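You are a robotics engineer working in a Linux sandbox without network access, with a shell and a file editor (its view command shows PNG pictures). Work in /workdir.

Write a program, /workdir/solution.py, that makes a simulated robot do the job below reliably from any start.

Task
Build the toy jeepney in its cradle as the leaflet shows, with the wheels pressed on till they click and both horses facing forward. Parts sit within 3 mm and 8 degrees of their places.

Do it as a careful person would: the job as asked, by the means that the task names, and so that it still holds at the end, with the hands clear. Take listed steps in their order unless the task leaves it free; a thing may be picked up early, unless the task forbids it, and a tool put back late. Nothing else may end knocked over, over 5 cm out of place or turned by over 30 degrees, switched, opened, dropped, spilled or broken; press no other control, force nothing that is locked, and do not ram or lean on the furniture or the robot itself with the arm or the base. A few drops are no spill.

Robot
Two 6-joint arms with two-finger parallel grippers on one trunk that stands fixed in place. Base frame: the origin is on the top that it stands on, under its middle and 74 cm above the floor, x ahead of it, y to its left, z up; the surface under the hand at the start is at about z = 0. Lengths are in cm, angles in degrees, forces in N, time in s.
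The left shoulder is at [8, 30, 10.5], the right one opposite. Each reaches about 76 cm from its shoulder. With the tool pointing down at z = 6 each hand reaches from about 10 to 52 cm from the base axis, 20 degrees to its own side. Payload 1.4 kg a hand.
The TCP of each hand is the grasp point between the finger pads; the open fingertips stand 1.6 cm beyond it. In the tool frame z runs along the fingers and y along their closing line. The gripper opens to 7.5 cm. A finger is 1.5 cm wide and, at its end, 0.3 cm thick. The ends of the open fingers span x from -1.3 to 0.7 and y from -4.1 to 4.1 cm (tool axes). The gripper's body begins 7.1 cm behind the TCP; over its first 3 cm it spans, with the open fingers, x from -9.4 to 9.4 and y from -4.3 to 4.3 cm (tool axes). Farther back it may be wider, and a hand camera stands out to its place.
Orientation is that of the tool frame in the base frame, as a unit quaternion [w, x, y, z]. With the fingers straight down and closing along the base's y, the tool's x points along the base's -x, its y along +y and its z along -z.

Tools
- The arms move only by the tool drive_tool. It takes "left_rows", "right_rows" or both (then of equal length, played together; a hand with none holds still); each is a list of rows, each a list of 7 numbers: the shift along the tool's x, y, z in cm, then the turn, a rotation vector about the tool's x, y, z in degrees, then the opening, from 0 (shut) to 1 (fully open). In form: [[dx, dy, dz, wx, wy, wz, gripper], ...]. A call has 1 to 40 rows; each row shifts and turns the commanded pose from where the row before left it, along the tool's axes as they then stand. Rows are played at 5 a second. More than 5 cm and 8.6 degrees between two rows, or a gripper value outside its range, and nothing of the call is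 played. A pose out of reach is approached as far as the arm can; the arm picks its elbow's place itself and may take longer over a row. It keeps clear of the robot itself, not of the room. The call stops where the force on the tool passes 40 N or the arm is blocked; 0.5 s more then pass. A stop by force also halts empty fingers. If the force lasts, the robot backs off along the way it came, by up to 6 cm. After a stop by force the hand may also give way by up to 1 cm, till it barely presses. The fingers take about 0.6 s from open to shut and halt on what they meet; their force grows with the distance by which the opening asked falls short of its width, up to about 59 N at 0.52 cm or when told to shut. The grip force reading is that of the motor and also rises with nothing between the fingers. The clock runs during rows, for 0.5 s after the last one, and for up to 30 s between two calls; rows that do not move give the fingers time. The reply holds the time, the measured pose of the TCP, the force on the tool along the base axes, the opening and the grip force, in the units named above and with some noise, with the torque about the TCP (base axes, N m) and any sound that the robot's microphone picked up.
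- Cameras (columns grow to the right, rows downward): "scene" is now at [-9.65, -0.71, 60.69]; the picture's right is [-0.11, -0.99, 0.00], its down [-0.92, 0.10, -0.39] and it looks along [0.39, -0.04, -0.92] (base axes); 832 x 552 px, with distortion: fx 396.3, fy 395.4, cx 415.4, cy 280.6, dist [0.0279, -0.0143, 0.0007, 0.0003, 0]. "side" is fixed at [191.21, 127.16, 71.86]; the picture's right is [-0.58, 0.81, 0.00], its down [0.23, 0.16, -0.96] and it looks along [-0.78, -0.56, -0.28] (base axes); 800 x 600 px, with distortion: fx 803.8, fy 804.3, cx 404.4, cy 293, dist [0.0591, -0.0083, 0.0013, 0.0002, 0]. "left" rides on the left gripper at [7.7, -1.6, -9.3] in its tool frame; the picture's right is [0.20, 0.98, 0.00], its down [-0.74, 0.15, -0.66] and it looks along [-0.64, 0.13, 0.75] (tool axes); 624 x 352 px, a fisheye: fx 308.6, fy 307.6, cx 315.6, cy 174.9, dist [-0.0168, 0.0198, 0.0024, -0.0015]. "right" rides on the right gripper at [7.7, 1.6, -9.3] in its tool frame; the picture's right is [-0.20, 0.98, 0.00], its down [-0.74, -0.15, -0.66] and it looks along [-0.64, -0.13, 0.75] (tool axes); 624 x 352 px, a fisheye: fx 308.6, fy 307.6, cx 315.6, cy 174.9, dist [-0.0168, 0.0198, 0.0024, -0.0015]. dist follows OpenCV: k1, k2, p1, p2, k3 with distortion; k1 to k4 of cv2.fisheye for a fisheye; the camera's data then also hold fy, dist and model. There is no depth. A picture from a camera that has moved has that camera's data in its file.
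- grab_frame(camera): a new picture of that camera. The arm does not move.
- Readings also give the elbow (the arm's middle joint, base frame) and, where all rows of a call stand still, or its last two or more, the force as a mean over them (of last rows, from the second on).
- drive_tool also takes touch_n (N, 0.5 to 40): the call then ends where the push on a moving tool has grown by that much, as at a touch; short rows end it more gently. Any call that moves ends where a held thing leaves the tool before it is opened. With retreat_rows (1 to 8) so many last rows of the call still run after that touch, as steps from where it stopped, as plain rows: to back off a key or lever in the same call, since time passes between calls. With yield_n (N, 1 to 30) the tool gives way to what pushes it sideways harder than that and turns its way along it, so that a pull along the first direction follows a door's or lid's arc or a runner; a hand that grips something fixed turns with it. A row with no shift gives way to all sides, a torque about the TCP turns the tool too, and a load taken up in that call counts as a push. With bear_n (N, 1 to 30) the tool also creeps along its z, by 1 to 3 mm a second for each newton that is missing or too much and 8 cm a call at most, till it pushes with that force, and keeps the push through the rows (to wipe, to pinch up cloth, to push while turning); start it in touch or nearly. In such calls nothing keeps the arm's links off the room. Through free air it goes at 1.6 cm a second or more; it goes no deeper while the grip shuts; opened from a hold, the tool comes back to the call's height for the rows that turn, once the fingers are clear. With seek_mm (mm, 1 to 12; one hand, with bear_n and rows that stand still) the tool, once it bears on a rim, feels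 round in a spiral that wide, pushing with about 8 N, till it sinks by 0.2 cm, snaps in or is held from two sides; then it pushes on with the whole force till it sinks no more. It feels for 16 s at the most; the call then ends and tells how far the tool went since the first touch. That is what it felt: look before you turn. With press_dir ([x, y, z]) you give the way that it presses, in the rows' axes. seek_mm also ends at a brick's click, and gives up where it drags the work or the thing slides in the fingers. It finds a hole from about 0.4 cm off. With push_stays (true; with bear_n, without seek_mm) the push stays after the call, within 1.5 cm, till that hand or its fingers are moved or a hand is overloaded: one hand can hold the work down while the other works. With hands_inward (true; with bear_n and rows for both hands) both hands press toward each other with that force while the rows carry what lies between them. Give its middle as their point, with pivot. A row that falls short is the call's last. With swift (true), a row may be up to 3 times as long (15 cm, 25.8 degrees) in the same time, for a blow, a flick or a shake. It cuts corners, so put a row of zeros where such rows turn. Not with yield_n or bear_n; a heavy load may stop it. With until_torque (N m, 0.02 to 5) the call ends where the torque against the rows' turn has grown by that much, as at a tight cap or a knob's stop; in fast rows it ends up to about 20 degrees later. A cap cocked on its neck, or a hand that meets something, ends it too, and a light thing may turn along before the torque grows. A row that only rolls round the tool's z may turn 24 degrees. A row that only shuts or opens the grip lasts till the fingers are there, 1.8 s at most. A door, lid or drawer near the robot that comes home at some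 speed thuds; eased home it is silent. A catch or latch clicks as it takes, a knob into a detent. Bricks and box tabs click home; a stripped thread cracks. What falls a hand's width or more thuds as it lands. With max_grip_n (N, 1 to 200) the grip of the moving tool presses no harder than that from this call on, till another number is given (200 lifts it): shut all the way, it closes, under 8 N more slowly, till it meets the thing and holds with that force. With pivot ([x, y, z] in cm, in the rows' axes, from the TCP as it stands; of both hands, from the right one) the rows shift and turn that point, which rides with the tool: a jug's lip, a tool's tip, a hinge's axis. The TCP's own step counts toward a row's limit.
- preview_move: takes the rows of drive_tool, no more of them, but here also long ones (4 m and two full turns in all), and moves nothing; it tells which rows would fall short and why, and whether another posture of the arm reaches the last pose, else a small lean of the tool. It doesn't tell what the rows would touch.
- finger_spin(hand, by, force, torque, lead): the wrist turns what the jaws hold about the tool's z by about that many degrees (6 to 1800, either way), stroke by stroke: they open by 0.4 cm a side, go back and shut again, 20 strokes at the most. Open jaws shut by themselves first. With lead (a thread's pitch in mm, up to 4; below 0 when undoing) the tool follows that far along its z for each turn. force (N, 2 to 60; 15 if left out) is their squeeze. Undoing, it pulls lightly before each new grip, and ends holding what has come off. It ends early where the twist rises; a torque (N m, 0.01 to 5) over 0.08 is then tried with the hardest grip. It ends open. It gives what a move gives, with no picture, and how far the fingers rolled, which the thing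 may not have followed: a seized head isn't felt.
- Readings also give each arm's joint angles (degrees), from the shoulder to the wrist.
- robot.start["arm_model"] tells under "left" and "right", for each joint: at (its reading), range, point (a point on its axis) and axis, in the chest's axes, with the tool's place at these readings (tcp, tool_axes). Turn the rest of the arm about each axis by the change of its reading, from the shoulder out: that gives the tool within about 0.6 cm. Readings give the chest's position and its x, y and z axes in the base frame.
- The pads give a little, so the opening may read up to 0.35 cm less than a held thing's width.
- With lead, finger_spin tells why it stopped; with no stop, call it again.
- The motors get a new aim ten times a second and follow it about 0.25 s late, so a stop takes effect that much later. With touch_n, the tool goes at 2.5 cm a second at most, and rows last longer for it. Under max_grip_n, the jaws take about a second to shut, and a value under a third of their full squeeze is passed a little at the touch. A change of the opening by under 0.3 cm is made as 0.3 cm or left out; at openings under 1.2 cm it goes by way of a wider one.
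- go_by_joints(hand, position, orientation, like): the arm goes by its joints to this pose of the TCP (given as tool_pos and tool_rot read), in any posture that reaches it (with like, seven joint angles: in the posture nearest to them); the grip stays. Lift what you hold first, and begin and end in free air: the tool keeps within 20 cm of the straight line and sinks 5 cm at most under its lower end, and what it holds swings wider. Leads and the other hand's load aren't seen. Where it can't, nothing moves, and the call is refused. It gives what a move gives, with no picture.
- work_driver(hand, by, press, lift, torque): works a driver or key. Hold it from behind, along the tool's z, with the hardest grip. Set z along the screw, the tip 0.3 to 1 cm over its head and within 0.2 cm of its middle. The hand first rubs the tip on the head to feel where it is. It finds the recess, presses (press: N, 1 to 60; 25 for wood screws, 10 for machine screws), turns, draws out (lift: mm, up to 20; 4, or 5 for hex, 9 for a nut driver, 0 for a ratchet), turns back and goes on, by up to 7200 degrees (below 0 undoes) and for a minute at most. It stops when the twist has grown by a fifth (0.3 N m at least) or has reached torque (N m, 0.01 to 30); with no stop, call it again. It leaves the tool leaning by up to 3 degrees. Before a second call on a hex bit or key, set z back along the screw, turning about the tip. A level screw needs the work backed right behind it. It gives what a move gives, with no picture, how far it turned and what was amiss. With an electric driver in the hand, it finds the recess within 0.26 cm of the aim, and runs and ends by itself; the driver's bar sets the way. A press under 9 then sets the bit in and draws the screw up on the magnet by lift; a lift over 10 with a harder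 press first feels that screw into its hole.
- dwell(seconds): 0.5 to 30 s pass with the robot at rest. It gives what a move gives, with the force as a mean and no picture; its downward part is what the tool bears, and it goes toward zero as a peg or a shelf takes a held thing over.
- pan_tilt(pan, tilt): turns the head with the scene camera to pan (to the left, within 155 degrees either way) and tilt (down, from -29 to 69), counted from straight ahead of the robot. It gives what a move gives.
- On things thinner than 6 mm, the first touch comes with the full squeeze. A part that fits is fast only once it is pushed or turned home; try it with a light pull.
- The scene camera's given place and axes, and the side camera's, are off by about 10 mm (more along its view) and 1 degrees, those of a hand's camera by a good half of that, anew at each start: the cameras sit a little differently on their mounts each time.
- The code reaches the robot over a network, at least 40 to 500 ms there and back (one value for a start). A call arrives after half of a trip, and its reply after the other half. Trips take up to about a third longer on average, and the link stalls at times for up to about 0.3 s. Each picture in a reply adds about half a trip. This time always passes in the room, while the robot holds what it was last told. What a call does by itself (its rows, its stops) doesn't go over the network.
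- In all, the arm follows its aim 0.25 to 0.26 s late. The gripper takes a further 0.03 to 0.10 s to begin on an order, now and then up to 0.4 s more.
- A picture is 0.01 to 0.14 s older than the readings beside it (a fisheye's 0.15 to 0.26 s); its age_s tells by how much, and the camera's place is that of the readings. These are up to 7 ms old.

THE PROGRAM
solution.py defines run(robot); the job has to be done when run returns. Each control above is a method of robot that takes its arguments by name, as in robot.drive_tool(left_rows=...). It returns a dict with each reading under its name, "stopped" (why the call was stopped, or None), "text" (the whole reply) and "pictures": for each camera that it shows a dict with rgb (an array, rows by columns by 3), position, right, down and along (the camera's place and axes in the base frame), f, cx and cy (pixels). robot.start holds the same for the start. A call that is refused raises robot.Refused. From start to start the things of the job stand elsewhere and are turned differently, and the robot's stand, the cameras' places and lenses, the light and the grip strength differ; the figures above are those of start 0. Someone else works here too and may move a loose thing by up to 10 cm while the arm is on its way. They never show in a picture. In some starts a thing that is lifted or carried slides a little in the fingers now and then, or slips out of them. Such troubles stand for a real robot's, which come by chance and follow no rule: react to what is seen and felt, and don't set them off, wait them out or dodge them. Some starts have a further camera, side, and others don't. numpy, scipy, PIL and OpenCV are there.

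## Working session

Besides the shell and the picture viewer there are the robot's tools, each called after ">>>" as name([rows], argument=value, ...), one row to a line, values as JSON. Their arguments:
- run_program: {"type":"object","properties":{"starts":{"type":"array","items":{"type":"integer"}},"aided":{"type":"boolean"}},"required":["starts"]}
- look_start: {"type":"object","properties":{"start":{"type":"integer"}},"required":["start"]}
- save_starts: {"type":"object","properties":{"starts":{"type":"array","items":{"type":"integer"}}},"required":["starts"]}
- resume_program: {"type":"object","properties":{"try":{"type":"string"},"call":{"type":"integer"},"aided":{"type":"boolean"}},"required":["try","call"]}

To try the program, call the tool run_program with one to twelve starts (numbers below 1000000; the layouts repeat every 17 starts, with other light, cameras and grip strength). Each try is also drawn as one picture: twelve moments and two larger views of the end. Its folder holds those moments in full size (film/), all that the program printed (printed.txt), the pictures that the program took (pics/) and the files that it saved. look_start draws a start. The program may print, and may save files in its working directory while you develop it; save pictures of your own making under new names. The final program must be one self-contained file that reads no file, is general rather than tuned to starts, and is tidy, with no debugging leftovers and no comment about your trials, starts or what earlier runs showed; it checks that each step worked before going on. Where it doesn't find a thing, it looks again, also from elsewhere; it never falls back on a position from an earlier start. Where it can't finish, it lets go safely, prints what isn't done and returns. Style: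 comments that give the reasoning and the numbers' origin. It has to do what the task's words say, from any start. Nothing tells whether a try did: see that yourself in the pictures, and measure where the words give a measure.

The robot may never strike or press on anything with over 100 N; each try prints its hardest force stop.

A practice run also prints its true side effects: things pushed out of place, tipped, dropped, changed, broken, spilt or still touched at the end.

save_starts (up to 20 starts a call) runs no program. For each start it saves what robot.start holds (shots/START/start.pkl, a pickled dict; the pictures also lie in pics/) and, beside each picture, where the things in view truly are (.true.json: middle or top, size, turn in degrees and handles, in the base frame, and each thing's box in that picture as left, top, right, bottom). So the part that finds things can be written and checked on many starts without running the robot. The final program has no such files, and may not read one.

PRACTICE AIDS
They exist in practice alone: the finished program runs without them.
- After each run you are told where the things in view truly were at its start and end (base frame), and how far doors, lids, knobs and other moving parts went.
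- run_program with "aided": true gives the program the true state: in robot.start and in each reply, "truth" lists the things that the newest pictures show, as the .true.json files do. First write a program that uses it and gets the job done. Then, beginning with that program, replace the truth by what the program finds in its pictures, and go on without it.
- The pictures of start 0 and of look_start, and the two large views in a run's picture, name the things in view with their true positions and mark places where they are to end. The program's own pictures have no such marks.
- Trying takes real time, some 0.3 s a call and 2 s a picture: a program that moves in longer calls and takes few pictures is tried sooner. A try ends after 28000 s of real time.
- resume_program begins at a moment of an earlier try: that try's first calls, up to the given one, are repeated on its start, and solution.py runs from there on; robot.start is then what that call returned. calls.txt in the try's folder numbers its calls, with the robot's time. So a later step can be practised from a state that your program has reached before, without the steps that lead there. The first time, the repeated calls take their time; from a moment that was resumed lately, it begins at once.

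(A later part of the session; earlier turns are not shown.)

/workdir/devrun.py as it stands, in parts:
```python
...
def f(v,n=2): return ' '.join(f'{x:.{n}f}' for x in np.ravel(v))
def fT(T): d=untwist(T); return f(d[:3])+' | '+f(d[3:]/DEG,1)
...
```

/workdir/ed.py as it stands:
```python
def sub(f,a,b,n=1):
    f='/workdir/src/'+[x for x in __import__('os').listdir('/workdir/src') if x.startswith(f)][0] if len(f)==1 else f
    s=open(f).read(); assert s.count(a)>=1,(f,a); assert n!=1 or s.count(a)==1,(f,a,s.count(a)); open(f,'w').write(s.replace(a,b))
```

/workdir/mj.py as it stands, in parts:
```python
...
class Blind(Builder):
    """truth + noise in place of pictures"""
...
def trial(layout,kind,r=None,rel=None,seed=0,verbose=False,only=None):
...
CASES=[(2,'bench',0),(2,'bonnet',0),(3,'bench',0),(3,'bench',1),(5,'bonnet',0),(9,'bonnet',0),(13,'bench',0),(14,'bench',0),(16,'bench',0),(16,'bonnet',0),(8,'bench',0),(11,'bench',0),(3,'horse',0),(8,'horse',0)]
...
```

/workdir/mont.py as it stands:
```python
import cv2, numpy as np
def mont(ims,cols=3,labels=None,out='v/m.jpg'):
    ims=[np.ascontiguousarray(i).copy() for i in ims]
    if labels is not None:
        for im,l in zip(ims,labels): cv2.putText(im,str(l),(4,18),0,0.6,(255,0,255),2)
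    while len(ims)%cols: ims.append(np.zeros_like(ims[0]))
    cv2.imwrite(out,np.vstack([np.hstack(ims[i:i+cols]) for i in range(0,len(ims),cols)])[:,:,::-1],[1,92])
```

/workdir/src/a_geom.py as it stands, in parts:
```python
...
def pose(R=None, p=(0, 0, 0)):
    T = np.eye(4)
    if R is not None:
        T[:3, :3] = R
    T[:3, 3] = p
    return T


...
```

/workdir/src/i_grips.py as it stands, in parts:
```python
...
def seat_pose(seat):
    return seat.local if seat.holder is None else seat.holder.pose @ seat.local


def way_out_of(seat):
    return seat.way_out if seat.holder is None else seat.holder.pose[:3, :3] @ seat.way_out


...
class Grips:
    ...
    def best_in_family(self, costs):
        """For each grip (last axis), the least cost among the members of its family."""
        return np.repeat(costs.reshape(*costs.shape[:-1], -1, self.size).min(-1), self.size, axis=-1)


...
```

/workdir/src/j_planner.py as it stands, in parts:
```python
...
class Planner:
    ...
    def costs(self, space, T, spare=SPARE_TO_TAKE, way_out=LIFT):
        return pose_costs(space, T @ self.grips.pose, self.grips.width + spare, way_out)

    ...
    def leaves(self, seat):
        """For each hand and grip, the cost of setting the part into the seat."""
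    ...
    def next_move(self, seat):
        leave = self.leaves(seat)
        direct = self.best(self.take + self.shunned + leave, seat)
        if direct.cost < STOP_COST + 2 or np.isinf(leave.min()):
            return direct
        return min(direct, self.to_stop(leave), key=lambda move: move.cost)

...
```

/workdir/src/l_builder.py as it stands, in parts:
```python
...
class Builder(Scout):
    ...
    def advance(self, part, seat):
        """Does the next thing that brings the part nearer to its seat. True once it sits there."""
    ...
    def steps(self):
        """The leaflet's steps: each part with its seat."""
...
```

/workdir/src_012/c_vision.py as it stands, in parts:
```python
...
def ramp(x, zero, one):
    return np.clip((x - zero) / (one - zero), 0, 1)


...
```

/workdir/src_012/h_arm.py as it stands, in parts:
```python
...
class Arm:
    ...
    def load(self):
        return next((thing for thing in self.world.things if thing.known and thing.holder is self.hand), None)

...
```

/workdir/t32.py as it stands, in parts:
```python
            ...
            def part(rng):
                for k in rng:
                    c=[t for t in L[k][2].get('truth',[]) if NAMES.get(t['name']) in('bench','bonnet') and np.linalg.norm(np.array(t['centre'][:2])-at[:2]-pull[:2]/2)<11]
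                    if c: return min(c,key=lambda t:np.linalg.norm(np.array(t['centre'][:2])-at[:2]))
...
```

```bash
cd /workdir; cat > /tmp/e2.py <<'EOF'
import sys; sys.path.insert(0,'/workdir')
from ed import sub
sub('l','''EASY_REACH = 62     # cm from an arm's foot; the fingers reach 68 cm at most, and then only slanting
HOPS = [(0, 0), (0, 0), (-1, 0), (1, 0), (0, 1), (0, -1), (-2, 0), (2, 0)]
''','''HOPS = [(0, 0), (0, 0), (-1, 0), (1, 0), (0, 1), (0, -1), (-2, 0), (2, 0)]
EASY_REACH = 62     # cm from an arm's foot; a grip reaches 68 cm at most, and then only at a slant
''')
sub('j','''        return self.grips.best_in_family(np.array([self.costs(space, seat_pose(seat), SPARE_TO_LEAVE, way_out_of(seat))
                                                   for space in self.spaces]))
''','''        return self.grips.best_in_family(self.poor_view(seat) + np.array([
            self.costs(space, seat_pose(seat), SPARE_TO_LEAVE, way_out_of(seat)) for space in self.spaces]))

    def poor_view(self, seat):
        """A camera that looks level can't tell how far the part is from a slot or a peg below it.
        That is worst for a bench, which has to meet two pegs at once."""
        sight = (seat_pose(seat) @ self.grips.pose)[:, 2, :3] @ SIGHT
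        weight = 0 if seat.holder is None else {"wheel": 0, "bench": 10}.get(self.part.kind, 5)
        return weight * ramp(-sight, 0.5, 0.1)
''')
sub('j','''        while True:
            down, up = self.grips.best_in_family(work), work + self.grips.cost
''','''        unseen = np.array([[self.poor_view(stop)] for stop in stops], np.float32)
        while True:
            down, up = self.grips.best_in_family(work + unseen), work + self.grips.cost
''')
sub('j','''TURN_IN_SLOT, STOP_COST = 10, 5
''','''TURN_IN_SLOT, STOP_COST = 10, 5
SIGHT = np.array([-0.6, 0, 0.8])        # from the hand's camera to the pads, in the tool frame
''')
EOF
python /tmp/e2.py; export OMP_NUM_THREADS=1 OPENBLAS_NUM_THREADS=1; (timeout 560 python mj.py 1 0 1 2 3 4 5 6 > /tmp/a.txt 2>&1 &  timeout 560 python mj.py 1 7 8 9 10 11 12 13 > /tmp/b.txt 2>&1; wait); cat /tmp/a.txt /tmp/b.txt | cut -c1-330
```

```text
2 bench True 2 [r71.1 -117] drag [r64.7 -117] drag [r61.0 -120] take c10 skew[14  0 -8] peak 9  49s
2 bonnet True 1 [r69.2 130] drag [r60.5 98] take c14 skew[-20   1  -7] stop !the fingers did not cl [r59.8 111] take c10 skew[ 6  0 -8] stop peak 17  19s
3 bench True 1 [r75.3 151] drag [r68.3 152] take c11 skew[-4  0 -3] stop peak 9  34s
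3 bench True 1 [r73.4 -63] drag [r65.1 -71] take c17 skew[-28   2 -13] stop peak 9  61s
5 bonnet True 3 [r75.6 123] drag [r71.1 97] drag [r63.1 71] drag [r55.6 58] take c4 skew[5 0 9] peak 16  35s
9 bonnet True 1 [r71.0 20] drag [r64.6 1] take c6 skew[0 0 0] peak 19  17s
13 bench True 2 [r71.3 -66] drag [r67.8 -77] drag !out of reach [r67.0 -63] take c7 skew[0 0 0] stop peak 7 bonnet 0.1cm -0deg 49s
14 bench True 1 [r69.8 56] drag [r61.4 49] take c9 skew[15  0 -5] peak 7  24s
16 bench True 1 [r74.7 2] drag [r69.4 -5] take c13 skew[8 0 6] stop peak 9  28s
16 bonnet True 0 [r66.3 18] take c8 skew[0 0 0] peak 1  7s
8 bench True 0 [r66.4 -14] take c10 skew[0 0 0] stop peak 0  23s
11 bench True 0 [r67.3 44] take c12 skew[8 0 6] stop peak 0  24s
3 horse False 0 [r61.1 42] take c7 skew[14  0 -8] !the fingers did not cl !there is no way to bri !there is no way to bri !there is no way to bri !there is no way to bri !there is no way to bri !there is no way to bri !there is no way to bri !there is no way to bri !there is no way to bri peak 25 left board 1.0cm -1deg 96s
8 horse False 0 [r63.1 55] take c10 skew[ 12   0 -10] !a part slipped out of  !there is no way to bri !there is no way to bri !there is no way to bri !there is no way to bri !there is no way to bri !there is no way to bri !there is no way to bri !there is no way to bri !there is no way to bri peak 20 left board 0.8cm -1deg 169s
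```

```bash
cd /workdir; export OMP_NUM_THREADS=1 OPENBLAS_NUM_THREADS=1
cat > /tmp/h.py <<'EOF'
import sys; sys.path.insert(0,'/workdir')
import mj
from mj import *
def once(B,part,seat):
    try: B.advance(part,seat)
    except Setback as e: print('SETBACK',e); raise
Blind.mount=once
s,kind,o=CASES[int(sys.argv[1])]
print(trial(s,kind,seed=int(sys.argv[2]),only=o,verbose=2))
EOF
(timeout 280 python /tmp/h.py 12 1 > /tmp/a.txt 2>&1 &  timeout 280 python /tmp/h.py 13 1 > /tmp/b.txt 2>&1; wait); cat /tmp/a.txt /tmp/b.txt | cut -c1-220
```

```text
10 lag [-0.05 -0.27 -0.15  0.22 -0.46 -0.16] F [0. 0. 0.] tcp [63.47 22.48 11.98] 4.0 [r61.1 42] 0.8 elbow 19.0
3 lag [ 0.03 -0.19 -0.11  0.08 -0.32 -0.13] F [0. 0. 0.] tcp [63.6  22.34  7.15] 2.92 [r61.1 42] 0.8 elbow 46.0
4 lag [-0.11 -0.12  0.1   0.04 -0.41 -0.22] F [0. 0. 0.] tcp [64.65 22.22  5.55] 2.92 [r61.1 42] 0.8 elbow 44.0
5 lag [-0.14  0.24  0.13 -0.28 -0.03 -0.06] F [0. 0. 0.] tcp [66.24 22.24  3.7 ] 2.92 [r61.1 42] 0.8 elbow 38.0
2 lag [ 0.24  0.17  0.19 -0.16  0.54  0.05] F [0. 0. 0.] tcp [66.4  22.53  3.91] -0.24 [r61.8 41] 0.93 elbow 37.0
8 lag [ 0.24 -0.04 -0.13 -0.22  0.19 -0.04] F [0. 0. 0.] tcp [63.94 22.28  7.29] 2.92 [r61.7 43 TIPPED] 2.11 elbow 46.0
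SETBACK the fingers did not close on the horse
(False, 0, '[r61.1 42] take c7 skew[14  0 -8] peak 25 left board 1.0cm -1deg')
10 lag [-0.07 -0.24 -0.16  0.31 -0.38 -0.35] F [0. 0. 0.] tcp [61.9  16.65 12.12] 4.0 [r63.1 55] 0.8 elbow 43.0
3 lag [-0.02  0.06  0.17  0.09  0.17  0.12] F [0. 0. 0.] tcp [64.98 17.83  6.88] 2.92 [r63.1 55] 0.8 elbow 44.0
4 lag [-0.14 -0.04  0.17  0.26  0.04 -0.02] F [0. 0. 0.] tcp [66.24 18.65  4.99] 2.92 [r63.1 55] 0.8 elbow 40.0
5 lag [-0.02  0.19  0.16 -0.17  0.31  0.24] F [0. 0. 0.] tcp [67.94 19.27  3.63] 2.92 [r63.1 55] 0.8 elbow 33.0
2 lag [-0.1  -0.01  0.17  0.22  0.06 -0.09] F [ 0.    0.   -0.02] tcp [67.76 19.35  3.52] 0.36 [r63.7 56] 0.94 elbow 33.0
5 lag [ 0.06  0.16  0.14 -0.16  0.34  0.26] F [0. 0. 0.] tcp [67.96 19.35  5.16] -0.24 [r64.8 54 TIPPED] 1.22 elbow 26.0
SETBACK a part slipped out of the fingers
(False, 0, '[r63.1 55] take c10 skew[ 12   0 -10] peak 20 left board 0.8cm -1deg')
```

```bash
cd /workdir; for s in 20 25; do echo == $s; grep -n "MOVE horse" -A22 runs/012_start$s/log.txt | cut -c1-210 | head -60; done
```

```text
== 20
206: 141  297.3  27.5m MOVE horse left cost 7.2 grip -1.44 0.00 3.33 | 0.0 150.0 0.0 skew 16 0 0 to bonnet
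207- 142  309.6  27.9m l rows 15  lag -0.06 0.04 0.16 | -0.0 -0.5 -0.3 F -9 0 -1 w 1.79  
208- 143  309.6  28.0m   look hand 0.90/0.6/727, left board 0.71/2.0/374, horse 0.38/1.5/70 || true 9.8 18.2 2.6 yaw 80 err -0.04 0.10 -0.05
209- 144  312.3  28.1m l rows 4  lag -0.13 0.03 0.23 | -0.1 -0.1 -0.5 F -8 1 -2 w 1.79  
210- 145  312.3  28.2m   look hand 0.91/0.6/657, left board 0.67/1.1/326, horse 0.45/0.3/72 || true 9.8 18.2 2.6 yaw 80 err -0.04 0.10 -0.05
211- 146  315.3  28.3m l rows 5  lag 0.19 0.22 0.16 | -0.0 0.5 -0.0 F 5 -1 1 w 1.79  
212- 147  316.8  28.4m l rows 2  lag 0.07 0.17 0.15 | -0.0 0.2 0.1 F 7 0 4 w 0.52  
213- 147  316.8  28.4m   gripped 0.52 of 0.58 off -0.23 -0.11 0.09 | -0.1 -0.3 -0.5
214- 148  318.5  28.6m l rows 4  lag 0.18 0.14 0.12 | -0.0 0.3 0.2 F -10 1 -2 w 0.52  
215- 149  318.5  28.7m   look hand 0.83/0.7/778, horse 0.42/0.9/40, left board 0.61/2.4/207 || true 10.1 18.2 4.2 yaw 74 err 0.01 0.32 0.13
216- 150  324.0  29.0m l rows 13  lag 0.10 0.16 -0.17 | 0.2 -0.1 0.5 F 3 -0 2 w 0.52  
217- 151  324.0  29.1m   look hand 0.87/0.6/798, horse 0.59/1.3/73, chassis 0.52/1.0/160, bonnet 0.80/0.9/738, left board 0.64/1.9/655 || true -10.7 1.5 12.5 yaw 0 err -0.03 -0.02 0.04
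218- 152  327.3  29.2m l rows 4  lag -0.09 0.14 -0.10 | 0.0 -0.6 0.4 F 4 0 2 w 0.52  
219- 153  327.3  29.3m   look hand 0.88/0.6/794, horse 0.50/0.8/66, chassis 0.48/0.8/177, bonnet 0.78/1.5/915, left board 0.62/1.1/684 || true -10.9 1.6 10.9 yaw 0 err 0.02 0.04 0.02
220- 154  330.2  29.4m l rows 2  lag -0.11 0.02 -0.06 | 0.0 -0.5 0.1 F 4 -0 2 w 0.52  
221- 155  331.5  29.5m l rows 2  lag -0.08 0.09 -0.06 | -0.0 -0.2 -0.4 F 3 1 0 w 0.52  
222- 156  332.8  29.5m l rows 2  lag -0.06 0.21 -0.07 | -0.1 -0.1 0.2 F -0 0 -1 w 0.52  
223- 156  332.8  29.5m   hover 0.04 -0.13 1.12 | -0.4 -0.2 0.4 in hand 0.77 0.00 3.42 | 0.4 -144.1 0.2
224- 157  334.7  29.7m l rows 5  lag 0.16 0.23 0.06 | -0.1 -0.1 0.3 F -3 -0 0 w 0.52  
225- 157  334.7  29.7m   seated 0.10 -0.03 0.59 | 0.0 -0.0 0.1 in hand 0.77 0.00 3.42 | 0.4 -144.1 0.2
226- 158  336.2  29.8m l rows 3  lag 0.41 0.26 0.20 | -0.1 0.5 0.4 F -2 3 11 w 0.52  
227- 158  336.2  29.8m   seated 0.13 -0.03 0.53 | -0.1 -0.5 0.1 in hand 0.77 0.00 3.42 | 0.4 -144.1 0.2
228- 159  337.8  29.9m l rows 3  lag 0.19 0.18 -0.10 | -0.0 0.3 0.3 F -3 -0 -2 w 0.52  
--
257: 177  365.3  31.3m MOVE horse left cost 1.0 grip -0.30 0.00 2.82 | 0.0 170.0 0.0 skew 0 0 0 to bonnet
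258- 178  372.2  31.5m l rows 14  lag 0.18 -0.30 0.06 | 0.4 0.3 0.2 F -6 8 -2 w 1.82  
259- 179  372.2  31.6m   look hand 0.77/0.4/663, right board 0.66/2.4/463, horse 0.63/1.7/61, roof 0.78/1.1/1071 || true 8.2 -27.4 2.6 yaw -90 err -0.12 -0.07 -0.03
260- 180  375.0  31.6m l rows 4  lag -0.03 -0.17 0.08 | 0.2 -0.2 -0.1 F -2 5 -1 w 1.82  
261- 181  375.0  31.7m   look hand 0.79/0.5/662, right board 0.75/1.9/469, horse 0.49/0.9/54, roof 0.74/0.9/926 || true 8.2 -27.4 2.6 yaw -90 err -0.13 -0.08 -0.03
262- 182  377.4  31.7m l rows 2  lag -0.05 -0.35 0.16 | 0.3 -0.2 -0.2 F 2 -1 1 w 1.82  
263- 183  379.4  31.8m l rows 5  lag -0.09 -0.18 -0.04 | -0.2 -0.2 -0.2 F 5 -4 1 w 1.82  
264- 184  380.9  31.9m l rows 2  lag -0.09 -0.20 -0.06 | -0.1 -0.2 -0.1 F 5 -6 1 w 0.65  
265- 184  380.9  31.9m   gripped 0.65 of 0.58 off -0.02 -0.16 0.23 | 0.5 -0.0 -0.1
266- 185  382.6  31.9m l rows 4  lag 0.03 -0.38 0.16 | 0.3 -0.1 -0.1 F -4 8 -2 w 0.65  
267- 186  382.6  32.0m   look hand 0.80/0.8/682, horse 0.53/1.9/70, right board 0.77/2.3/454, roof 0.73/1.8/950 || true 8.2 -27.6 4.4 yaw -89 err -0.04 -0.06 -0.03
268- 187  387.8  32.2m l rows 15  lag 0.04 0.09 0.01 | 0.1 -0.1 -0.1 F 3 -2 1 w 0.65  
269- 188  387.8  32.2m   look hand 0.81/0.9/772, horse 0.69/1.3/69, chassis 0.61/1.5/315, bonnet 0.75/0.6/806, left board 0.68/1.6/670, right board 0.90/1.0/526 || true -10.7 -1.8 12.6 yaw -1 err -0.12 0.05 -0.
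270- 189  390.8  32.3m l rows 4  lag 0.02 0.05 -0.02 | 0.2 -0.2 0.4 F 5 -2 2 w 0.65  
271- 190  390.8  32.4m   look hand 0.79/0.9/738, horse 0.75/0.8/65, chassis 0.65/0.9/312, bonnet 0.74/0.6/825, left board 0.61/1.3/603, right board 0.87/0.6/545 || true -10.7 -1.6 11.1 yaw 0 err -0.07 0.05 -0.0
272- 191  393.3  32.5m l rows 2  lag 0.04 -0.03 0.05 | 0.2 0.1 0.4 F 2 0 1 w 0.65  
273- 192  394.6  32.5m l rows 2  lag 0.10 0.01 0.02 | 0.0 0.2 0.1 F 2 1 1 w 0.65  
274- 193  395.9  32.6m l rows 2  lag 0.15 0.01 -0.02 | -0.2 0.3 -0.1 F -2 1 -0 w 0.65  
275- 193  395.9  32.6m   hover 0.06 -0.01 1.08 | -0.2 -0.1 -0.2 in hand 0.16 0.01 2.55 | -0.5 -168.3 0.9
276- 194  397.9  32.7m l rows 5  lag 0.07 0.06 0.27 | -0.2 -0.2 0.0 F 0 1 4 w 0.65  
277- 194  397.9  32.7m   seated -0.17 -0.05 0.61 | -0.0 0.5 0.1 in hand 0.16 0.01 2.55 | -0.5 -168.3 0.9
278- 195  399.4  32.8m l rows 3  lag -0.02 0.14 0.58 | 0.1 -0.2 0.0 F 2 0 13 w 0.65  
279- 195  399.4  32.8m   seated -0.16 -0.06 0.57 | 0.3 -0.0 0.1 in hand 0.16 0.01 2.55 | -0.5 -168.3 0.9
== 25
91:  57   96.5  13.0m MOVE horse left cost 8.4 grip -1.56 0.00 3.23 | 0.0 140.0 0.0 skew 16 0 0 to bonnet
92-  58  112.0  13.9m l rows 16  lag -0.24 -0.06 0.18 | -0.4 -0.2 -0.8 F -10 3 -2 w 1.8  
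93-  59  112.0  14.0m   look hand 0.76/0.5/851, left board 0.71/2.1/405, horse 0.56/1.3/54, bench 0.81/2.8/268 || true 13.2 22.3 2.6 yaw 91 err -0.20 0.41 -0.03
94-  60  114.3  14.2m l rows 2  lag -0.01 0.21 0.18 | -0.4 0.3 -0.2 F -9 3 -2 w 1.8  
95-  61  115.8  14.3m l rows 4  lag 0.22 -0.15 0.21 | -0.1 0.4 0.3 F -8 2 -2 w 1.8  
96-  62  115.8  14.3m   look hand 0.74/0.4/844, left board 0.72/1.6/453, horse 0.47/1.1/61, bench 0.76/0.9/333 || true 13.2 22.3 2.6 yaw 91 err -0.21 0.41 -0.03
97-  63  117.5  14.4m l rows 2  lag 0.25 -0.10 0.13 | 0.1 0.8 0.3 F -9 3 -1 w 1.8  
98-  64  119.2  14.5m l rows 5  lag 0.11 0.01 0.18 | 0.1 0.5 0.2 F -8 2 -1 w 1.8  
99-  65  120.4  14.7m l rows 2  lag 0.13 -0.02 0.11 | -0.2 1.0 0.2 F 8 -3 4 w 0.51  
100-  65  120.4  14.7m   gripped 0.51 of 0.58 off 0.12 -0.03 0.03 | 0.2 -0.2 0.2
101-  66  121.4  14.8m l rows 2  lag -0.02 0.05 0.04 | -0.2 0.2 0.1 F 7 -2 4 w 0.51  
102-  67  122.8  15.0m l rows 4  lag 0.08 0.12 0.08 | 0.0 0.1 0.1 F -7 1 -1 w 0.51  
103-  68  122.8  15.1m   look hand 0.70/0.6/625, horse 0.42/0.4/42, left board! 0.55/7.1/426, bench! 0.29/0.8/567 || true 13.6 22.5 4.3 yaw 81 err -0.21 0.31 -0.02
104-  69  127.8  15.5m l rows 14  lag -0.08 0.34 0.21 | 0.5 -0.3 0.2 F 2 -1 1 w 0.51  
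105-  70  127.8  15.7m   look hand 0.82/0.5/615, horse 0.45/1.1/54, chassis 0.66/0.7/62, bonnet 0.78/0.8/644, right board 0.78/0.5/287, windscreen 0.51/1.5/226 || true -10.9 1.3 12.8 yaw 1 err -0.00 0.01 0.02
106-  71  130.3  15.9m l rows 5  lag -0.08 0.14 0.28 | 0.2 -0.6 0.2 F 0 1 3 w 0.51  
107-  72  130.3  16.0m   look hand 0.80/0.4/601, horse 0.38/0.7/47, chassis 0.59/0.8/115, bonnet 0.78/0.9/839, right board 0.78/0.7/313, windscreen 0.62/1.5/176 || true -10.8 1.8 11.0 yaw 0 err 0.07 -0.00 0.08
108-  73  132.2  16.1m l rows 2  lag -0.20 0.07 0.19 | 0.4 -0.7 -0.1 F 3 0 1 w 0.51  
109-  74  133.3  16.2m l rows 2  lag -0.26 0.07 0.07 | 0.5 -0.6 -0.0 F -1 -0 0 w 0.51  
110-  75  134.3  16.4m l rows 2  lag -0.14 -0.03 0.03 | 0.6 -0.3 0.0 F -1 -0 -2 w 0.51  
111-  75  134.3  16.4m   hover 0.12 0.11 1.15 | 0.1 -0.3 0.2 in hand 0.65 0.00 3.49 | -0.2 -139.5 0.6
112-  76  136.2  16.5m l rows 6  lag -0.13 -0.01 0.12 | 0.3 -0.5 0.4 F 1 -1 2 w 0.51  
113-  76  136.2  16.5m   seated -0.05 -0.04 0.42 | -0.5 0.2 0.1 in hand 0.65 0.00 3.49 | -0.2 -139.5 0.6
--
139:  92  181.6  20.0m MOVE horse left cost 1.6 grip -0.30 0.00 2.82 | 0.0 170.0 0.0 skew 0 0 0 to bonnet
140-  93  187.6  20.3m l rows 15  lag -0.20 0.26 -0.05 | 0.0 -0.4 -0.2 F -4 7 -3 w 1.77  
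141-  94  187.6  20.4m   look hand 0.88/0.3/693, right board 0.69/1.8/494, horse 0.51/1.6/55, roof 0.77/0.3/581, sign 0.95/1.0/165 || true 6.8 -24.9 2.6 yaw -101 err 0.06 -0.19 -0.10
142-  95  189.6  20.5m l rows 4  lag -0.00 0.29 -0.02 | -0.5 -0.5 -0.3 F 3 -4 2 w 1.77  
143-  96  189.6  20.6m   look hand 0.87/0.3/707, right board 0.73/2.5/482, horse 0.48/1.3/68, roof 0.74/1.3/552, sign 0.96/0.4/170 || true 6.8 -24.9 2.6 yaw -101 err 0.07 -0.21 -0.11
144-  97  192.0  20.7m l rows 5  lag -0.03 0.13 -0.09 | -0.3 -0.5 -0.3 F 4 -5 1 w 1.77  
145-  98  193.2  20.8m l rows 2  lag -0.04 0.16 -0.10 | -0.4 -0.4 -0.1 F -2 4 1 w 0.51  
146-  98  193.2  20.8m   gripped 0.51 of 0.58 off -0.01 0.12 0.06 | -0.1 -0.1 -0.2
147-  99  194.7  21.0m l rows 4  lag -0.13 0.09 -0.25 | -0.2 -0.5 -0.1 F 3 -5 0 w 0.51  
148- 100  194.7  21.1m   look hand 0.87/0.5/576, horse 0.55/1.1/84, right board 0.75/2.0/485, roof 0.75/1.2/494, sign 0.99/1.7/172 || true 7.1 -24.9 4.0 yaw -100 err -0.09 -0.21 -0.14
149- 101  200.0  21.5m l rows 19  lag -0.15 0.03 0.04 | -0.1 -0.1 -0.4 F 5 -1 1 w 0.51  
150- 102  200.0  21.6m   look hand 0.77/0.4/535, horse 0.62/0.6/70, chassis 0.65/1.7/330, bonnet 0.71/1.0/656, right board 0.77/1.7/375, windscreen 0.54/0.7/118 || true -11.0 -1.6 12.7 yaw 0 err -0.01 0.01 -0.0
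151- 103  202.2  21.8m l rows 4  lag -0.17 0.15 0.15 | -0.2 -0.3 -0.5 F 0 0 1 w 0.51  
152- 104  202.2  21.9m   look hand 0.75/0.4/520, horse 0.60/0.5/65, chassis 0.66/2.5/312, bonnet 0.73/1.0/679, right board 0.82/0.9/425, windscreen 0.51/0.7/73 || true -10.9 -1.7 11.2 yaw 0 err 0.07 0.04 -0.04
153- 105  203.8  22.0m l rows 2  lag -0.18 0.10 0.00 | 0.0 -0.2 -0.1 F 3 -1 2 w 0.51  
154- 106  204.9  22.1m l rows 2  lag -0.16 0.04 -0.00 | 0.1 -0.2 -0.2 F -2 1 -2 w 0.51  
155- 106  204.9  22.1m   hover 0.03 0.05 1.10 | 0.1 -0.0 -0.1 in hand 0.17 0.01 2.72 | -0.4 -169.1 -0.4
156- 107  206.5  22.3m l rows 5  lag -0.07 0.05 0.18 | 0.3 -0.2 -0.3 F -0 0 2 w 0.51  
157- 107  206.5  22.3m   seated 0.06 -0.00 0.55 | 0.2 -0.0 -0.1 in hand 0.17 0.01 2.72 | -0.4 -169.1 -0.4
158- 108  207.8  22.4m l rows 3  lag -0.07 -0.01 0.15 | 0.3 -0.1 -0.0 F 1 0 2 w 0.51  
159- 108  207.8  22.4m   seated 0.01 0.05 0.19 | -0.0 -0.1 0.2 in hand 0.17 0.01 2.72 | -0.4 -169.1 -0.4
160- 109  209.0  22.5m l rows 3  lag -0.07 -0.08 0.24 | 0.3 0.0 0.2 F 3 -2 8 w 0.51  
161- 109  209.0  22.5m   seated -0.01 0.07 0.04 | -0.0 -0.1 0.2 in hand 0.17 0.01 2.72 | -0.4 -169.1 -0.4
```

```bash
cd /workdir; export OMP_NUM_THREADS=1 OPENBLAS_NUM_THREADS=1; cat load.py | cut -c1-220; cat > t36.py <<'EOF'
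from devrun import *
B,n=pickle.load(open('runs/012_start30/ck_11.pkl','rb')); W=B.world
for t in W.things:
    if t.kind in SHAPES: t.shape=SHAPES[t.kind]
    if t.placed: print(t.kind,getattr(t.holder,'kind',None),fT(t.pose),t.lost)
part,seat=B.steps()[11]
t0=time.time(); P=Planner(W,part); print('take',P.take.min(1),np.isfinite(P.take).sum(1),time.time()-t0)
L=P.leaves(seat); print('leave',L.min(1),np.isfinite(L).sum(1))
for k in np.argsort(P.take[0])[:10]: print(fT(P.grips.pose[k]),P.grips.width[k],f(P.take[:,k]),f(L[:,k]))
m=P.next_move(seat); print(m.cost,m.seat,time.time()-t0)
EOF
python t36.py | cut -c1-200
```

```text
import glob,pickle,time,os,sys
TR={'print':False,'log':[]}
def trace(what,*a):
    if 'hook' in TR: TR['hook'](what,*a)
for f in sorted(glob.glob('/workdir/src/*.py')): exec(compile(open(f).read(),f,'exec'))
np.set_printoptions(precision=2,suppress=True,linewidth=170)
from mont import mont
def draw(world,shot,scale=1,crop=None,gam=.8,scene=None):
    if scene is None:
        shot.hand.stand_at(shot.q,shot.width); scene=world.scene(shot.hand)
    im=cv2.resize((255*np.clip(shot.view.image/255.,0,1)**gam).astype(np.uint8),None,fx=scale,fy=scale,interpolation=cv2.INTER_CUBIC)
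    for j in range(len(scene)):
        e=Edges(shot.view,[scene[j]]+scene[:j]+scene[j+1:],3/scale,2000)
        q=np.rint((e.pixels+.5)*scale-.5).astype(int); im[q[:,1],q[:,0]]=(255,0,255)
    if crop: x,y,w,h=[int(c*scale) for c in crop]; im=im[y:y+h,x:x+w]
    return im
NAMES={'jeepney chassis':'chassis','jeepney leaflet':'leaflet','toy roof':'roof','toy bonnet':'bonnet','toy bench':'bench','route sign':'sign','parts board':'board','toy wheel':'wheel','side panel':'panel','toy horse':'h
def survey(s):
    start=pickle.load(open(f'/workdir/shots/{s%17}/start.pkl','rb'))
    _,L=pickle.load(open(sorted(glob.glob(f'/workdir/runs/00[678]_start{s}/log.pkl'))[-1],'rb'))
    tr={}
    for h,r,g in L:
        for t in g['truth']: tr[NAMES.get(t['name']),tuple(t['centre'])]=t
    W=World(start); shots=[]
    for h,r,g in L:
        H=W.hands[h]; shots.append(Shot(H,H.links.inverse(quaternion_pose(r,h))[0][0],r[h+'_width'],View(g['pictures'][h])))
    return W,shots,tr
def true_world(s):
    """World with true poses"""
    import lay
    start=pickle.load(open(f'/workdir/shots/{s}/start.pkl','rb')); tr={}
    for t in lay.things(s): tr[NAMES.get(t['name']),tuple(t['centre'])]=t
    for f in glob.glob(f'/workdir/runs/00[467]_start{s}/log.pkl'):
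        L=pickle.load(open(f,'rb'))
        for x in (L[1] if isinstance(L,tuple) else L):
            for t in x[-1].get('truth',[]): tr[NAMES.get(t['name']),tuple(t['centre'])]=t
    W=World(start); z=spread(.01,.01)
    for h,H in W.hands.items(): H.stand_at(np.radians([0,-20,90,80,0,0]),7.5)
    g=lambda k:[t for (kk,_),t in tr.items() if kk==k]
    t=g('chassis')[0]; C=flat(*t['centre'][:2],t['yaw']*DEG); W.add('chassis').put(None,C,z)
    for t in g('panel'):
        side=1 if apply(inv(C),t['centre'])[1]>0 else -1
        b=W.add('left board' if side>0 else 'right board'); b.put(None,flat(*t['centre'][:2],t['yaw']*DEG)@shift(4,-4*side,0),z)
        for k,T,_ in board_slots(side)[:5 if side>0 else 4]: W.add(k).put(b,T,z)
    for t in g('leaflet')[:1]: W.add('leaflet').put(None,flat(*t['centre'][:2],(t['yaw']+90)*DEG),z)
    if not g('leaflet'): W.add('leaflet').put(None,C@shift(28,-2,0),z)
    for k in ('bench','bonnet','roof','sign'):
        for t in g(k): W.add(k).put(None,flat(*t['centre'][:2],t['yaw']*DEG,.8*(k=='sign' and s==5)),z)
    return WTraceback (most recent call last):
  File "/workdir/t36.py", line 2, in <module>
    B,n=pickle.load(open('runs/012_start30/ck_11.pkl','rb')); W=B.world
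        ~~~~~~~~~~~^^^^^^^^^^^^^^^^^^^^^^^^^^^^^^^^^^^^^^^^^
TypeError: Move.__new__() missing 1 required positional argument: 'seat'
```

```bash
cd /workdir; export OMP_NUM_THREADS=1 OPENBLAS_NUM_THREADS=1; sed -i 's/^B,n=pickle.load/_M=load.Move; load.Move=collections.namedtuple("Move","cost part hand grip width skew seat")\nB,n=pickle.load/; s/^for t in W.things:/load.Move=_M\nfor t in W.things:/' t36.py; python t36.py | cut -c1-200; tail -30 runs/012_start30/log.txt | cut -c1-160 | grep -v "^ " | tail -8
```

```text
chassis None 42.84 20.89 0.00 | -0.0 -0.0 -45.1 False
left board None 50.09 44.27 -0.00 | -0.2 0.0 -50.1 False
right board None 27.29 12.13 0.00 | 0.1 0.2 -39.3 False
leaflet None 62.11 -0.70 0.00 | 0.1 0.0 -49.9 False
roof chassis 45.14 18.62 10.41 | -0.0 -0.0 -44.8 False
bonnet None 58.46 53.20 0.07 | 0.3 -0.0 -128.1 False
bench chassis 45.57 15.47 4.81 | 0.2 -0.0 -45.2 False
bench chassis 48.24 18.22 4.79 | 0.3 -0.7 135.0 False
sign None 25.02 23.67 0.39 | -52.6 78.8 52.0 False
wheel left board 41.57 48.23 3.00 | -0.2 0.0 -50.1 False
wheel left board 47.03 41.72 3.01 | -0.2 0.0 -50.1 False
panel chassis 48.38 20.40 4.78 | -0.0 -0.0 -45.0 False
horse left board 59.90 40.03 0.79 | -0.1 0.1 39.9 False
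windscreen left board 53.89 35.07 0.82 | -0.2 0.0 -50.1 False
wheel right board 23.26 20.61 3.03 | 0.2 -0.1 140.7 False
wheel right board 29.83 15.22 3.00 | 0.2 -0.1 140.7 False
panel chassis 43.30 15.45 4.77 | -0.6 0.2 -45.2 False
horse right board 31.64 2.37 0.77 | -0.1 0.2 -129.3 False
take [4.01 5.47] [20  4] 7.139930486679077
leave [0.78 7.69] [132  12]
-1.45 0.00 1.70 | 127.3 -0.0 127.3 5.12 4.01 inf inf inf
-1.45 0.00 1.70 | 127.3 0.0 127.3 5.12 4.01 inf inf inf
-1.42 0.00 1.85 | 137.9 -0.0 115.7 5.12 4.29 inf inf inf
-1.42 0.00 1.85 | 137.9 0.0 115.7 5.12 4.29 inf inf inf
-1.36 0.00 1.20 | 0.0 70.0 0.0 5.12 4.73 inf inf inf
-1.36 0.00 1.20 | 0.0 70.0 -0.0 5.12 4.73 inf inf inf
-1.36 0.00 2.00 | 147.4 0.0 103.2 5.12 4.77 inf inf inf
-1.36 0.00 2.00 | 147.4 -0.0 103.2 5.12 4.77 inf inf inf
-1.45 0.00 1.54 | 115.7 0.0 137.9 5.12 4.97 inf inf inf
-1.45 0.00 1.54 | 115.7 -0.0 137.9 5.12 4.97 inf inf inf
inf Seat(holder=<load.Thing object at 0x7fea88f609e0>, local=array([[ 1.  ,  0.  ,  0.  , -7.08],
       [ 0.  ,  1.  ,  0.  ,  0.  ],
       [ 0.  ,  0.  ,  1.  ,  1.16],
       [ 0.  ,  0.  ,  0.  ,  1.  ]]), way_out=array([0. , 0. , 1.5])) 20.16097927093506
CHECKPOINT 11 call 205
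Traceback (most recent call last):
load.Setback: the sign cannot be reached

END real 2353.144115924835 cpu 386.167089982
```

```bash
cd /workdir; grep -l "slipped" runs/01*/log.txt; grep -h "SETBACK" runs/01[12]*/log.txt | cut -c20- | sed 's/^ *[a-z]* *//' | sort | uniq -c | sort -rn | head -20; ls runs/012_start30 | grep -v "^o0\|^ck_" ; cat runs/012_start30/printed.txt | head; ls runs
```

```text
     20 SETBACK there is no way to bring the horse to its place
     19 SETBACK the bonnet is not where it was
     19 SETBACK the bench cannot be reached
     13 SETBACK the bench is not where it was
     12 SETBACK the bench does not go into its place
     10 SETBACK there is no way to bring the windscreen to its place
     10 SETBACK the sign cannot be reached
      5 SETBACK the horse was not found
      5 SETBACK out of reach
      4 SETBACK something is in the way of the bonnet
      3 SETBACK the roof does not go into its place
      3 SETBACK the bench sits in the fingers otherwise than planned
      2 SETBACK the panel does not go into its place
      2 SETBACK the left board is not where it was
      2 SETBACK the arm was stopped
      1 SETBACK the wheel sits in the fingers otherwise than planned
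      1 SETBACK the roof was not found
      1 SETBACK the panel is not where it was
      1 SETBACK the horse does not sit right
      1 SETBACK the horse does not go into its place
calls.txt
film
film.png
log.txt
pics
printed.txt
rec.pkl
solution.py
11 sign Setback('the sign cannot be reached')
002_start10
003_start10
004_start10
005_start10
006_start0
006_start13
006_start5
006_start6
007_start1
007_start11
007_start12
007_start14
007_start15
007_start16
007_start2
007_start3
007_start4
007_start7
007_start8
007_start9
008_start10
008_start7
009_start10
009_start7
010_start10
010_start7
011_start0
011_start1
011_start10
011_start13
011_start16
011_start2
011_start3
011_start4
011_start5
011_start6
011_start7
011_start8
012_start17
012_start18
012_start19
012_start20
012_start21
012_start22
012_start25
012_start26
012_start30
012_start31
012_start33
012_start37
```

```bash
cd /workdir; cat src/c_vision.py
```

```text
# ----------------------------------------------------------------------------------------------
# Pictures. A thing's pose is found by laying the edges of its shape on those in a hand camera's
# picture. A "scene" is a list of (shape, pose in the camera's frame), the thing sought first.
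# ----------------------------------------------------------------------------------------------
QUARTER_TURN = np.array([[0.0, 1], [-1, 0]])
IMAGE_CIRCLE = 325      # px; the fisheye's picture is black outside this radius
TABLE_TINT = np.array([0.91, 1, 0.92])


def ramp(x, zero, one):
    return np.clip((x - zero) / (one - zero), 0, 1)


def colour_classes(image):
    """How well each pixel suits each colour class, for a picture with the table at 200."""
    hue, sat, val = cv2.split(cv2.cvtColor(cv2.GaussianBlur(image, (0, 0), 0.6) + 4, cv2.COLOR_RGB2HSV))

    def near(centre, inner, outer):
        return ramp(np.abs((hue - centre + 180) % 360 - 180), outer, inner)
    dark = ramp(val, 135, 85) * ramp(sat * val, 32, 18)
    classes = {TABLE: near(120, 45, 70) * ramp(sat, 0.5, 0.35) * ramp(val, 45, 90),
               BLACK: dark, FINGER: dark, LIGHT: 1 - dark, ANY: np.full_like(val, 0.5),
               CHROME: 0.25 + 0.45 * ramp(val, 60, 130) * ramp(sat, 0.5, 0.25),
               WOOD: near(34, 7, 16) * ramp(sat, 0.22, 0.38) * ramp(val, 25, 50) * ramp(sat, 0.95, 0.75),
               RED: near(2, 12, 22) * ramp(sat, 0.25, 0.45) * ramp(val, 25, 50),
               YELLOW: near(44, 9, 16) * ramp(sat, 0.3, 0.55) * ramp(val, 35, 70),
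               BLUE: near(222, 20, 35) * ramp(sat, 0.15, 0.35) * ramp(val, 15, 35),
               GREEN: near(140, 20, 35) * ramp(sat, 0.3, 0.48) * ramp(val, 15, 35),
               PAPER: near(25, 35, 55) * ramp(sat, 0.36, 0.26) * ramp(val, 85, 120)}
    # The sign is yellow, but its face pales under the lamps. Blurred edges of wood give such stripes too.
    pale = near(49, 7, 14) * ramp(sat, 0.1, 0.16) * ramp(val, 150, 200)
    classes[CREAM] = np.maximum(classes[YELLOW], cv2.morphologyEx(pale, cv2.MORPH_OPEN, np.ones((3, 3))))
    return (255 * np.stack([classes[c] for c in sorted(classes)], -1)).astype(np.uint8)


class Lens:
    def __init__(self, picture):
        self.size = np.array(picture["rgb"].shape[1::-1])
        self.focal, self.centre = np.array([picture["f"], picture["fy"]]), np.array([picture["cx"], picture["cy"]])
        self.stretch = np.r_[np.asarray(picture["dist"])[::-1], 1]

    def project(self, P):
        r = np.hypot(P[..., 0], P[..., 1]) + 1e-9
        angle = np.arctan2(r, P[..., 2])
        return (angle * np.polyval(self.stretch, angle ** 2) / r)[..., None] * P[..., :2] * self.focal + self.centre

    def rays(self, pixels):
        u = (pixels - self.centre) / self.focal
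        angle = r = np.linalg.norm(u, axis=-1) + 1e-9
        for _ in range(3):
            angle = r / np.polyval(self.stretch, angle ** 2)
        return np.concatenate([u * (np.sin(angle) / r)[..., None], np.cos(angle)[..., None]], -1)

    def shows(self, pixels, margin=5):
        return ((pixels > margin) & (pixels < self.size - 1 - margin)).all(-1) & \
               (np.linalg.norm(pixels - self.centre, axis=-1) < IMAGE_CIRCLE + 5 - margin)

    def flow(self, T, P):
        """How the pixels of a body's points P move with a small step of its pose T."""
        seen = apply(T, P)
        shifts = np.stack([self.project(seen + 1e-3 * axis) - self.project(seen) for axis in T[:3, :3].T], -1) * 1e3
        return np.concatenate([shifts, np.cross(P[:, None], shifts)], -1)


class View(Lens):
    def __init__(self, picture):
        super().__init__(picture)
        # Exposure and colour cast vary; the lit part of the pale green table sets them right.
        image = picture["rgb"].astype(np.float32)
        spots = cv2.GaussianBlur(image, (0, 0), 2)[::4, ::4].reshape(-1, 3)
        red, green, blue = spots.T
        table = spots[(green > 1.01 * np.maximum(red, blue)) & (green < 1.3 * red) & (green > 70)]
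        if len(table) > 100:
            lit = np.median(table[table[:, 1] >= np.percentile(table[:, 1], 60)], axis=0)
            image *= (200 / lit[1] * np.clip(TABLE_TINT * lit[1] / lit, 0.9, 1.1)).astype(np.float32)
        self.image = image
        self.classes = {0: colour_classes(self.image)}

    def suits(self, pixels, colours, blur=0):
        if blur not in self.classes:
            self.classes[blur] = cv2.blur(self.classes[0], (2 * blur + 1, 2 * blur + 1))
        x, y = np.moveaxis(np.clip(pixels + 0.5, 0, self.size - 1).astype(int), -1, 0)
        return self.classes[blur][y, x, colours] / np.float32(255)

    def colours(self, pixels):
        return cv2.remap(self.image, pixels.astype(np.float32), None, cv2.INTER_LINEAR,
                         borderMode=cv2.BORDER_REPLICATE)


def cast(scene, rays):
    """For each ray: distance, index in the scene, colour class and normal of what it meets."""
    n = len(rays)
    depth, who, colour, normal = np.full(n, 1e3), np.full(n, -1), np.full(n, TABLE), np.zeros((n, 3))
    for index, (shape, T) in enumerate(scene):
        centre = apply(T, shape.centre)
        along = rays @ centre
        i = np.flatnonzero((centre @ centre - along ** 2 < shape.radius ** 2) & (along > -shape.radius))
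        if len(i):
            d, face = shape.cast(inv(T)[:3, 3], rays[i] @ T[:3, :3])
            nearer = d < depth[i]
            i, face = i[nearer], face[nearer]
            depth[i], who[i], colour[i] = d[nearer], index, shape.colour[face]
            normal[i] = shape.normal[face] @ T[:3, :3].T
    return depth, who, colour, normal


class Edges:
    """Points on the edges of a scene's first thing that should show, about `gap` pixels apart."""

    def __init__(self, lens, scene, gap, most=400):
        shape, T = scene[0]
        facing = shape.normal @ inv(T)[:3, 3] > shape.offset
        one, other = facing[shape.face1], facing[shape.face2]
        shown = np.where(shape.smooth, one != other, one | other)
        A, B = apply(T, shape.a[shown]), apply(T, shape.b[shown])
        ends = np.r_[0, np.cumsum(np.linalg.norm(unit(A) - unit(B), axis=1) * lens.focal[0])]
        gap = max(gap, ends[-1] / (3 * most))
        marks = np.arange(gap / 2, ends[-1], gap)
        k = np.searchsorted(ends, marks) - 1
        P = A[k] + (B - A)[k] * ((marks - ends[k]) / np.diff(ends)[k])[:, None]
        pixels = lens.project(P)
        normal = unit(lens.project(P + 0.01 * unit(B - A)[k]) - pixels) @ QUARTER_TURN
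        keep = lens.shows(pixels) & (P[:, 2] > 1)
        P, pixels, normal = P[keep], pixels[keep], normal[keep]

        # Rays just either side tell whether an edge is hidden, and which colours meet at it.
        def beside(offset):
            hits = cast(scene, lens.rays(np.vstack([pixels - offset * normal, pixels + offset * normal])))
            return (h.reshape(2, len(pixels), *h.shape[1:]) for h in hits)
        depth, who, colour, face = beside(0.7)
        distance = np.linalg.norm(P, axis=1)
        slack = 0.2 + distance / 200
        own = (who == 0) & (np.abs(depth - distance) < slack)
        step = (colour[0] != colour[1]) | ((face[0] * face[1]).sum(1) < 0.8) | (np.ptp(depth, axis=0) > 2 * slack)
        keep = own.any(0) & (depth.min(0) > distance - slack) & step
        self.points, pixels, normal, colour = apply(inv(T), P[keep]), pixels[keep], normal[keep], colour[:, keep]

        # Creases may not show at all, thin stripes blur and chrome takes any colour: they count less.
        _, _, farther, _ = beside(2.5)
        self.plain = colour[0] != colour[1]
        broad = (farther == colour).all(0) & ~np.isin(colour, (CHROME, ANY)).any(0)
        self.trust = np.where(self.plain, np.where(broad, 1, 0.35), 0.12)
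        self.length = self.trust.sum() * gap
        colour[(colour == TABLE) & (colour[::-1] == FINGER)] = LIGHT    # the room may be behind a finger
        self.pixels, self.normal, self.colour = pixels, normal, colour
        self.flow = lens.flow(T, self.points)
        self.across = np.einsum("na,nak->nk", self.normal, self.flow)

    def doubt(self, cov):
        """How far (px) the edges may be off for this covariance of the pose."""
        return np.sqrt(np.einsum("nak,kl,nal->", self.flow, cov, self.flow) / len(self.flow))

    def find(self, view, reach):
        """For each point, the offset (px) and quality (0..1) of the best edge within `reach`."""
        offsets = np.arange(-reach - 1.5, reach + 1.6, 0.5)
        line = self.pixels[:, None] + offsets[:, None] * self.normal[:, None]
        profile = sum(view.colours(line + side * (self.normal @ QUARTER_TURN)[:, None]) for side in (-1.5, 0, 1.5)) / 3
        change = profile[:, 4:] - profile[:, :-4] + profile[:, 3:-1] - profile[:, 1:-3]
        strength = np.linalg.norm(change, axis=2) / 1.5
        before, here, after = strength[:, :-2], strength[:, 1:-1], strength[:, 2:]
        offsets, line = offsets[3:-3], line[:, 3:-3]
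        peak = offsets + 0.25 * (before - after) / np.minimum(before - 2 * here + after, -1e-6)
        quality = ((here >= before) & (here > after)) / (1 + ((10 + 0.06 * profile[:, 3:-3].mean(2)) / (here + 1e-6)) ** 2)

        # The right colours have to lie on the right sides, and black is darker than all else.
        (aa, ab), (ba, bb) = [[view.suits(line + side * self.normal[:, None], colour[:, None])
                               for side in (-2, 2)] for colour in self.colour]
        quality *= (0.1 + np.sqrt(aa * bb)) * np.where(aa - ab + bb - ba < -0.1, 0.1, 1)
        dark = np.isin(self.colour, (BLACK, FINGER)).astype(int)
        quality *= np.where((dark[0] - dark[1])[:, None] * change[:, 1:-1].sum(2) < 0, 0.1, 1)
        best = np.arange(len(line)), (quality * np.exp(-(offsets / reach) ** 2)).argmax(1)
        return np.clip(peak[best], -reach, reach), quality[best]


def presence(view, scene):
    """The share of the first thing's pixels that look more like it than like what is behind it.
    This needs no sharp edges. It is a half if too little shows to tell, or only chrome."""
    shape, T = scene[0]
    P = apply(T, shape.centre + (shape.hi.max(0) - shape.centre) * np.random.default_rng(0).uniform(-0.9, 0.9, (400, 3)))
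    P = P[view.shows(view.project(P)) & (P[:, 2] > 1)]
    (_, who, own, _), behind = cast(scene, unit(P)), cast(scene[1:], unit(P))[2]
    use = (who == 0) & (own != behind) & ~np.isin(own, (CHROME, ANY))
    if use.sum() < 60:
        return 0.5
    pixels = view.project(P[use])
    return np.mean(view.suits(pixels, own[use]) > np.maximum(view.suits(pixels, behind[use]) - 0.1, 0.3))


def lettering(view, T):
    """How well the face of a sign at T shows its word upright, and how well upside down.
    The word is 4.4 by 0.65 cm and is compared at 20 px a cm."""
    ink = cv2.putText(np.zeros((60, 400), np.uint8), "PALENGKE", (8, 52), cv2.FONT_HERSHEY_SIMPLEX, 2, 255, 8)
    x, y, w, h = cv2.boundingRect(ink)
    word = np.pad(cv2.resize(ink[y:y + h, x:x + w], (88, 13), interpolation=cv2.INTER_AREA), 3)
    word, face = cv2.GaussianBlur(word.astype(np.float32), (0, 0), 1.2), np.sign(inv(T)[0, 3])
    grid = np.stack(np.meshgrid(face * np.arange(-52, 53), np.arange(40, 11, -1)), -1) / 20
    dark = -view.colours(view.project(apply(T, np.insert(grid, 0, 0.33 * face, axis=2))))[..., 1]
    return [cv2.matchTemplate(np.rot90(dark, k).copy(), word, cv2.TM_CCOEFF_NORMED).max() for k in (0, 2)]


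def rough_step(view, scene, cov, rng):
    """Searches within `cov` for the step that best brings the colours to their sides of the edges.
    Gives the step, its merit (0..1) and the width (px) of the edges that were used."""
    edges = Edges(view, scene, 3, most=130)
    use = edges.plain
    if use.sum() < 6:
        return np.zeros(6), 0, 0
    pixels, normal, flow, (inner, outer) = edges.pixels[use], edges.normal[use], edges.flow[use], edges.colour[:, use]
    blur = int(np.clip(min(edges.doubt(cov) / 3, pixels.std(0).mean() / 5), 1, 5))
    mean, spread, stiffness = np.zeros(6), 2 * cov, np.linalg.inv(cov)
    for count in (400, 150, 150, 150, 150):
        steps = np.vstack([mean, mean + rng.standard_normal((count, 6)) @ np.linalg.cholesky(spread).T])
        moved = pixels + (steps @ flow.reshape(-1, 6).T).reshape(len(steps), -1, 2)
        merit = (view.suits(moved - (blur + 0.5) * normal, inner, blur) *
                 view.suits(moved + (blur + 0.5) * normal, outer, blur)) @ edges.trust[use] / edges.trust[use].sum()
        best = steps[np.argsort(0.001 * ((steps @ stiffness) * steps).sum(1) - merit)[:20]]
        mean, spread = best.mean(0), 0.8 * np.cov(best.T) + 0.2 * spread
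    return best[0], merit.max(), blur


class Match:
    """The pose of a scene's first thing, which is expected there within the covariance `cov`."""
    LEAST = 10          # edge points needed to say anything
    EDGE_ERROR = 0.6    # px; neighbouring points share their errors, so at most 40 count in full

    def __init__(self, view, scene, cov):
        (shape, start), others = scene[0], scene[1:]
        self.pose, self.score, self.length = start, 0, 0
        edges = Edges(view, scene, 3)
        if len(edges.pixels) < self.LEAST:
            return
        doubt, rng, scale = edges.doubt(cov), np.random.default_rng(0), 1
        if edges.length < 15 + 4 * doubt:       # a scrap of a thing fits in too many places
            return
        while doubt * scale > 2.5:
            step, _, blur = rough_step(view, [(shape, self.pose)] + others, cov * scale ** 2, rng)
            self.pose, scale = self.pose @ twist(step), min(scale / 3, 1.5 * blur / doubt)

        # Rounded edges and errors of the shapes come to about 0.5 mm, which is a pixel at 14 cm.
        stiffness = np.linalg.inv(cov)
        coarse = np.clip(14 / np.median(np.linalg.norm(apply(start, edges.points), axis=1)), 1, 2)
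        for reach in coarse * np.array((5, 3.5, 2.5) if doubt > 1.2 else (3.5, 2.5)):
            if self.pose is not start:
                edges = Edges(view, [(shape, self.pose)] + others, 3)
            if len(edges.pixels) < self.LEAST:
                return
            offset, quality = edges.find(view, reach)
            weight = quality * np.sqrt(edges.trust)
            weight *= min(1, 40 / (weight.sum() + 1e-9)) / (coarse * self.EDGE_ERROR) ** 2
            so_far, step = untwist(inv(start) @ self.pose), np.zeros(6)
            for _ in range(5):
                robust = weight / (1 + (3 * (offset - edges.across @ step) / reach) ** 2) ** 2
                self.info = (edges.across.T * robust) @ edges.across
                step = np.linalg.solve(self.info + stiffness, edges.across.T @ (robust * offset) - stiffness @ so_far)
            self.pose = self.pose @ twist(step)
        fits = quality * np.exp(-((offset - edges.across @ step) / coarse) ** 2 / 2)
        self.step = untwist(inv(start) @ self.pose)
        self.surprise = np.sqrt(self.step @ stiffness @ self.step)      # in standard deviations
        self.score = np.average(fits, weights=edges.trust)
        self.length = edges.length

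    @property
    def evidence(self):
        """Edges that are laid anywhere on a busy picture score up to about 0.25."""
        return (self.score - 0.25) * np.sqrt(self.length)
```

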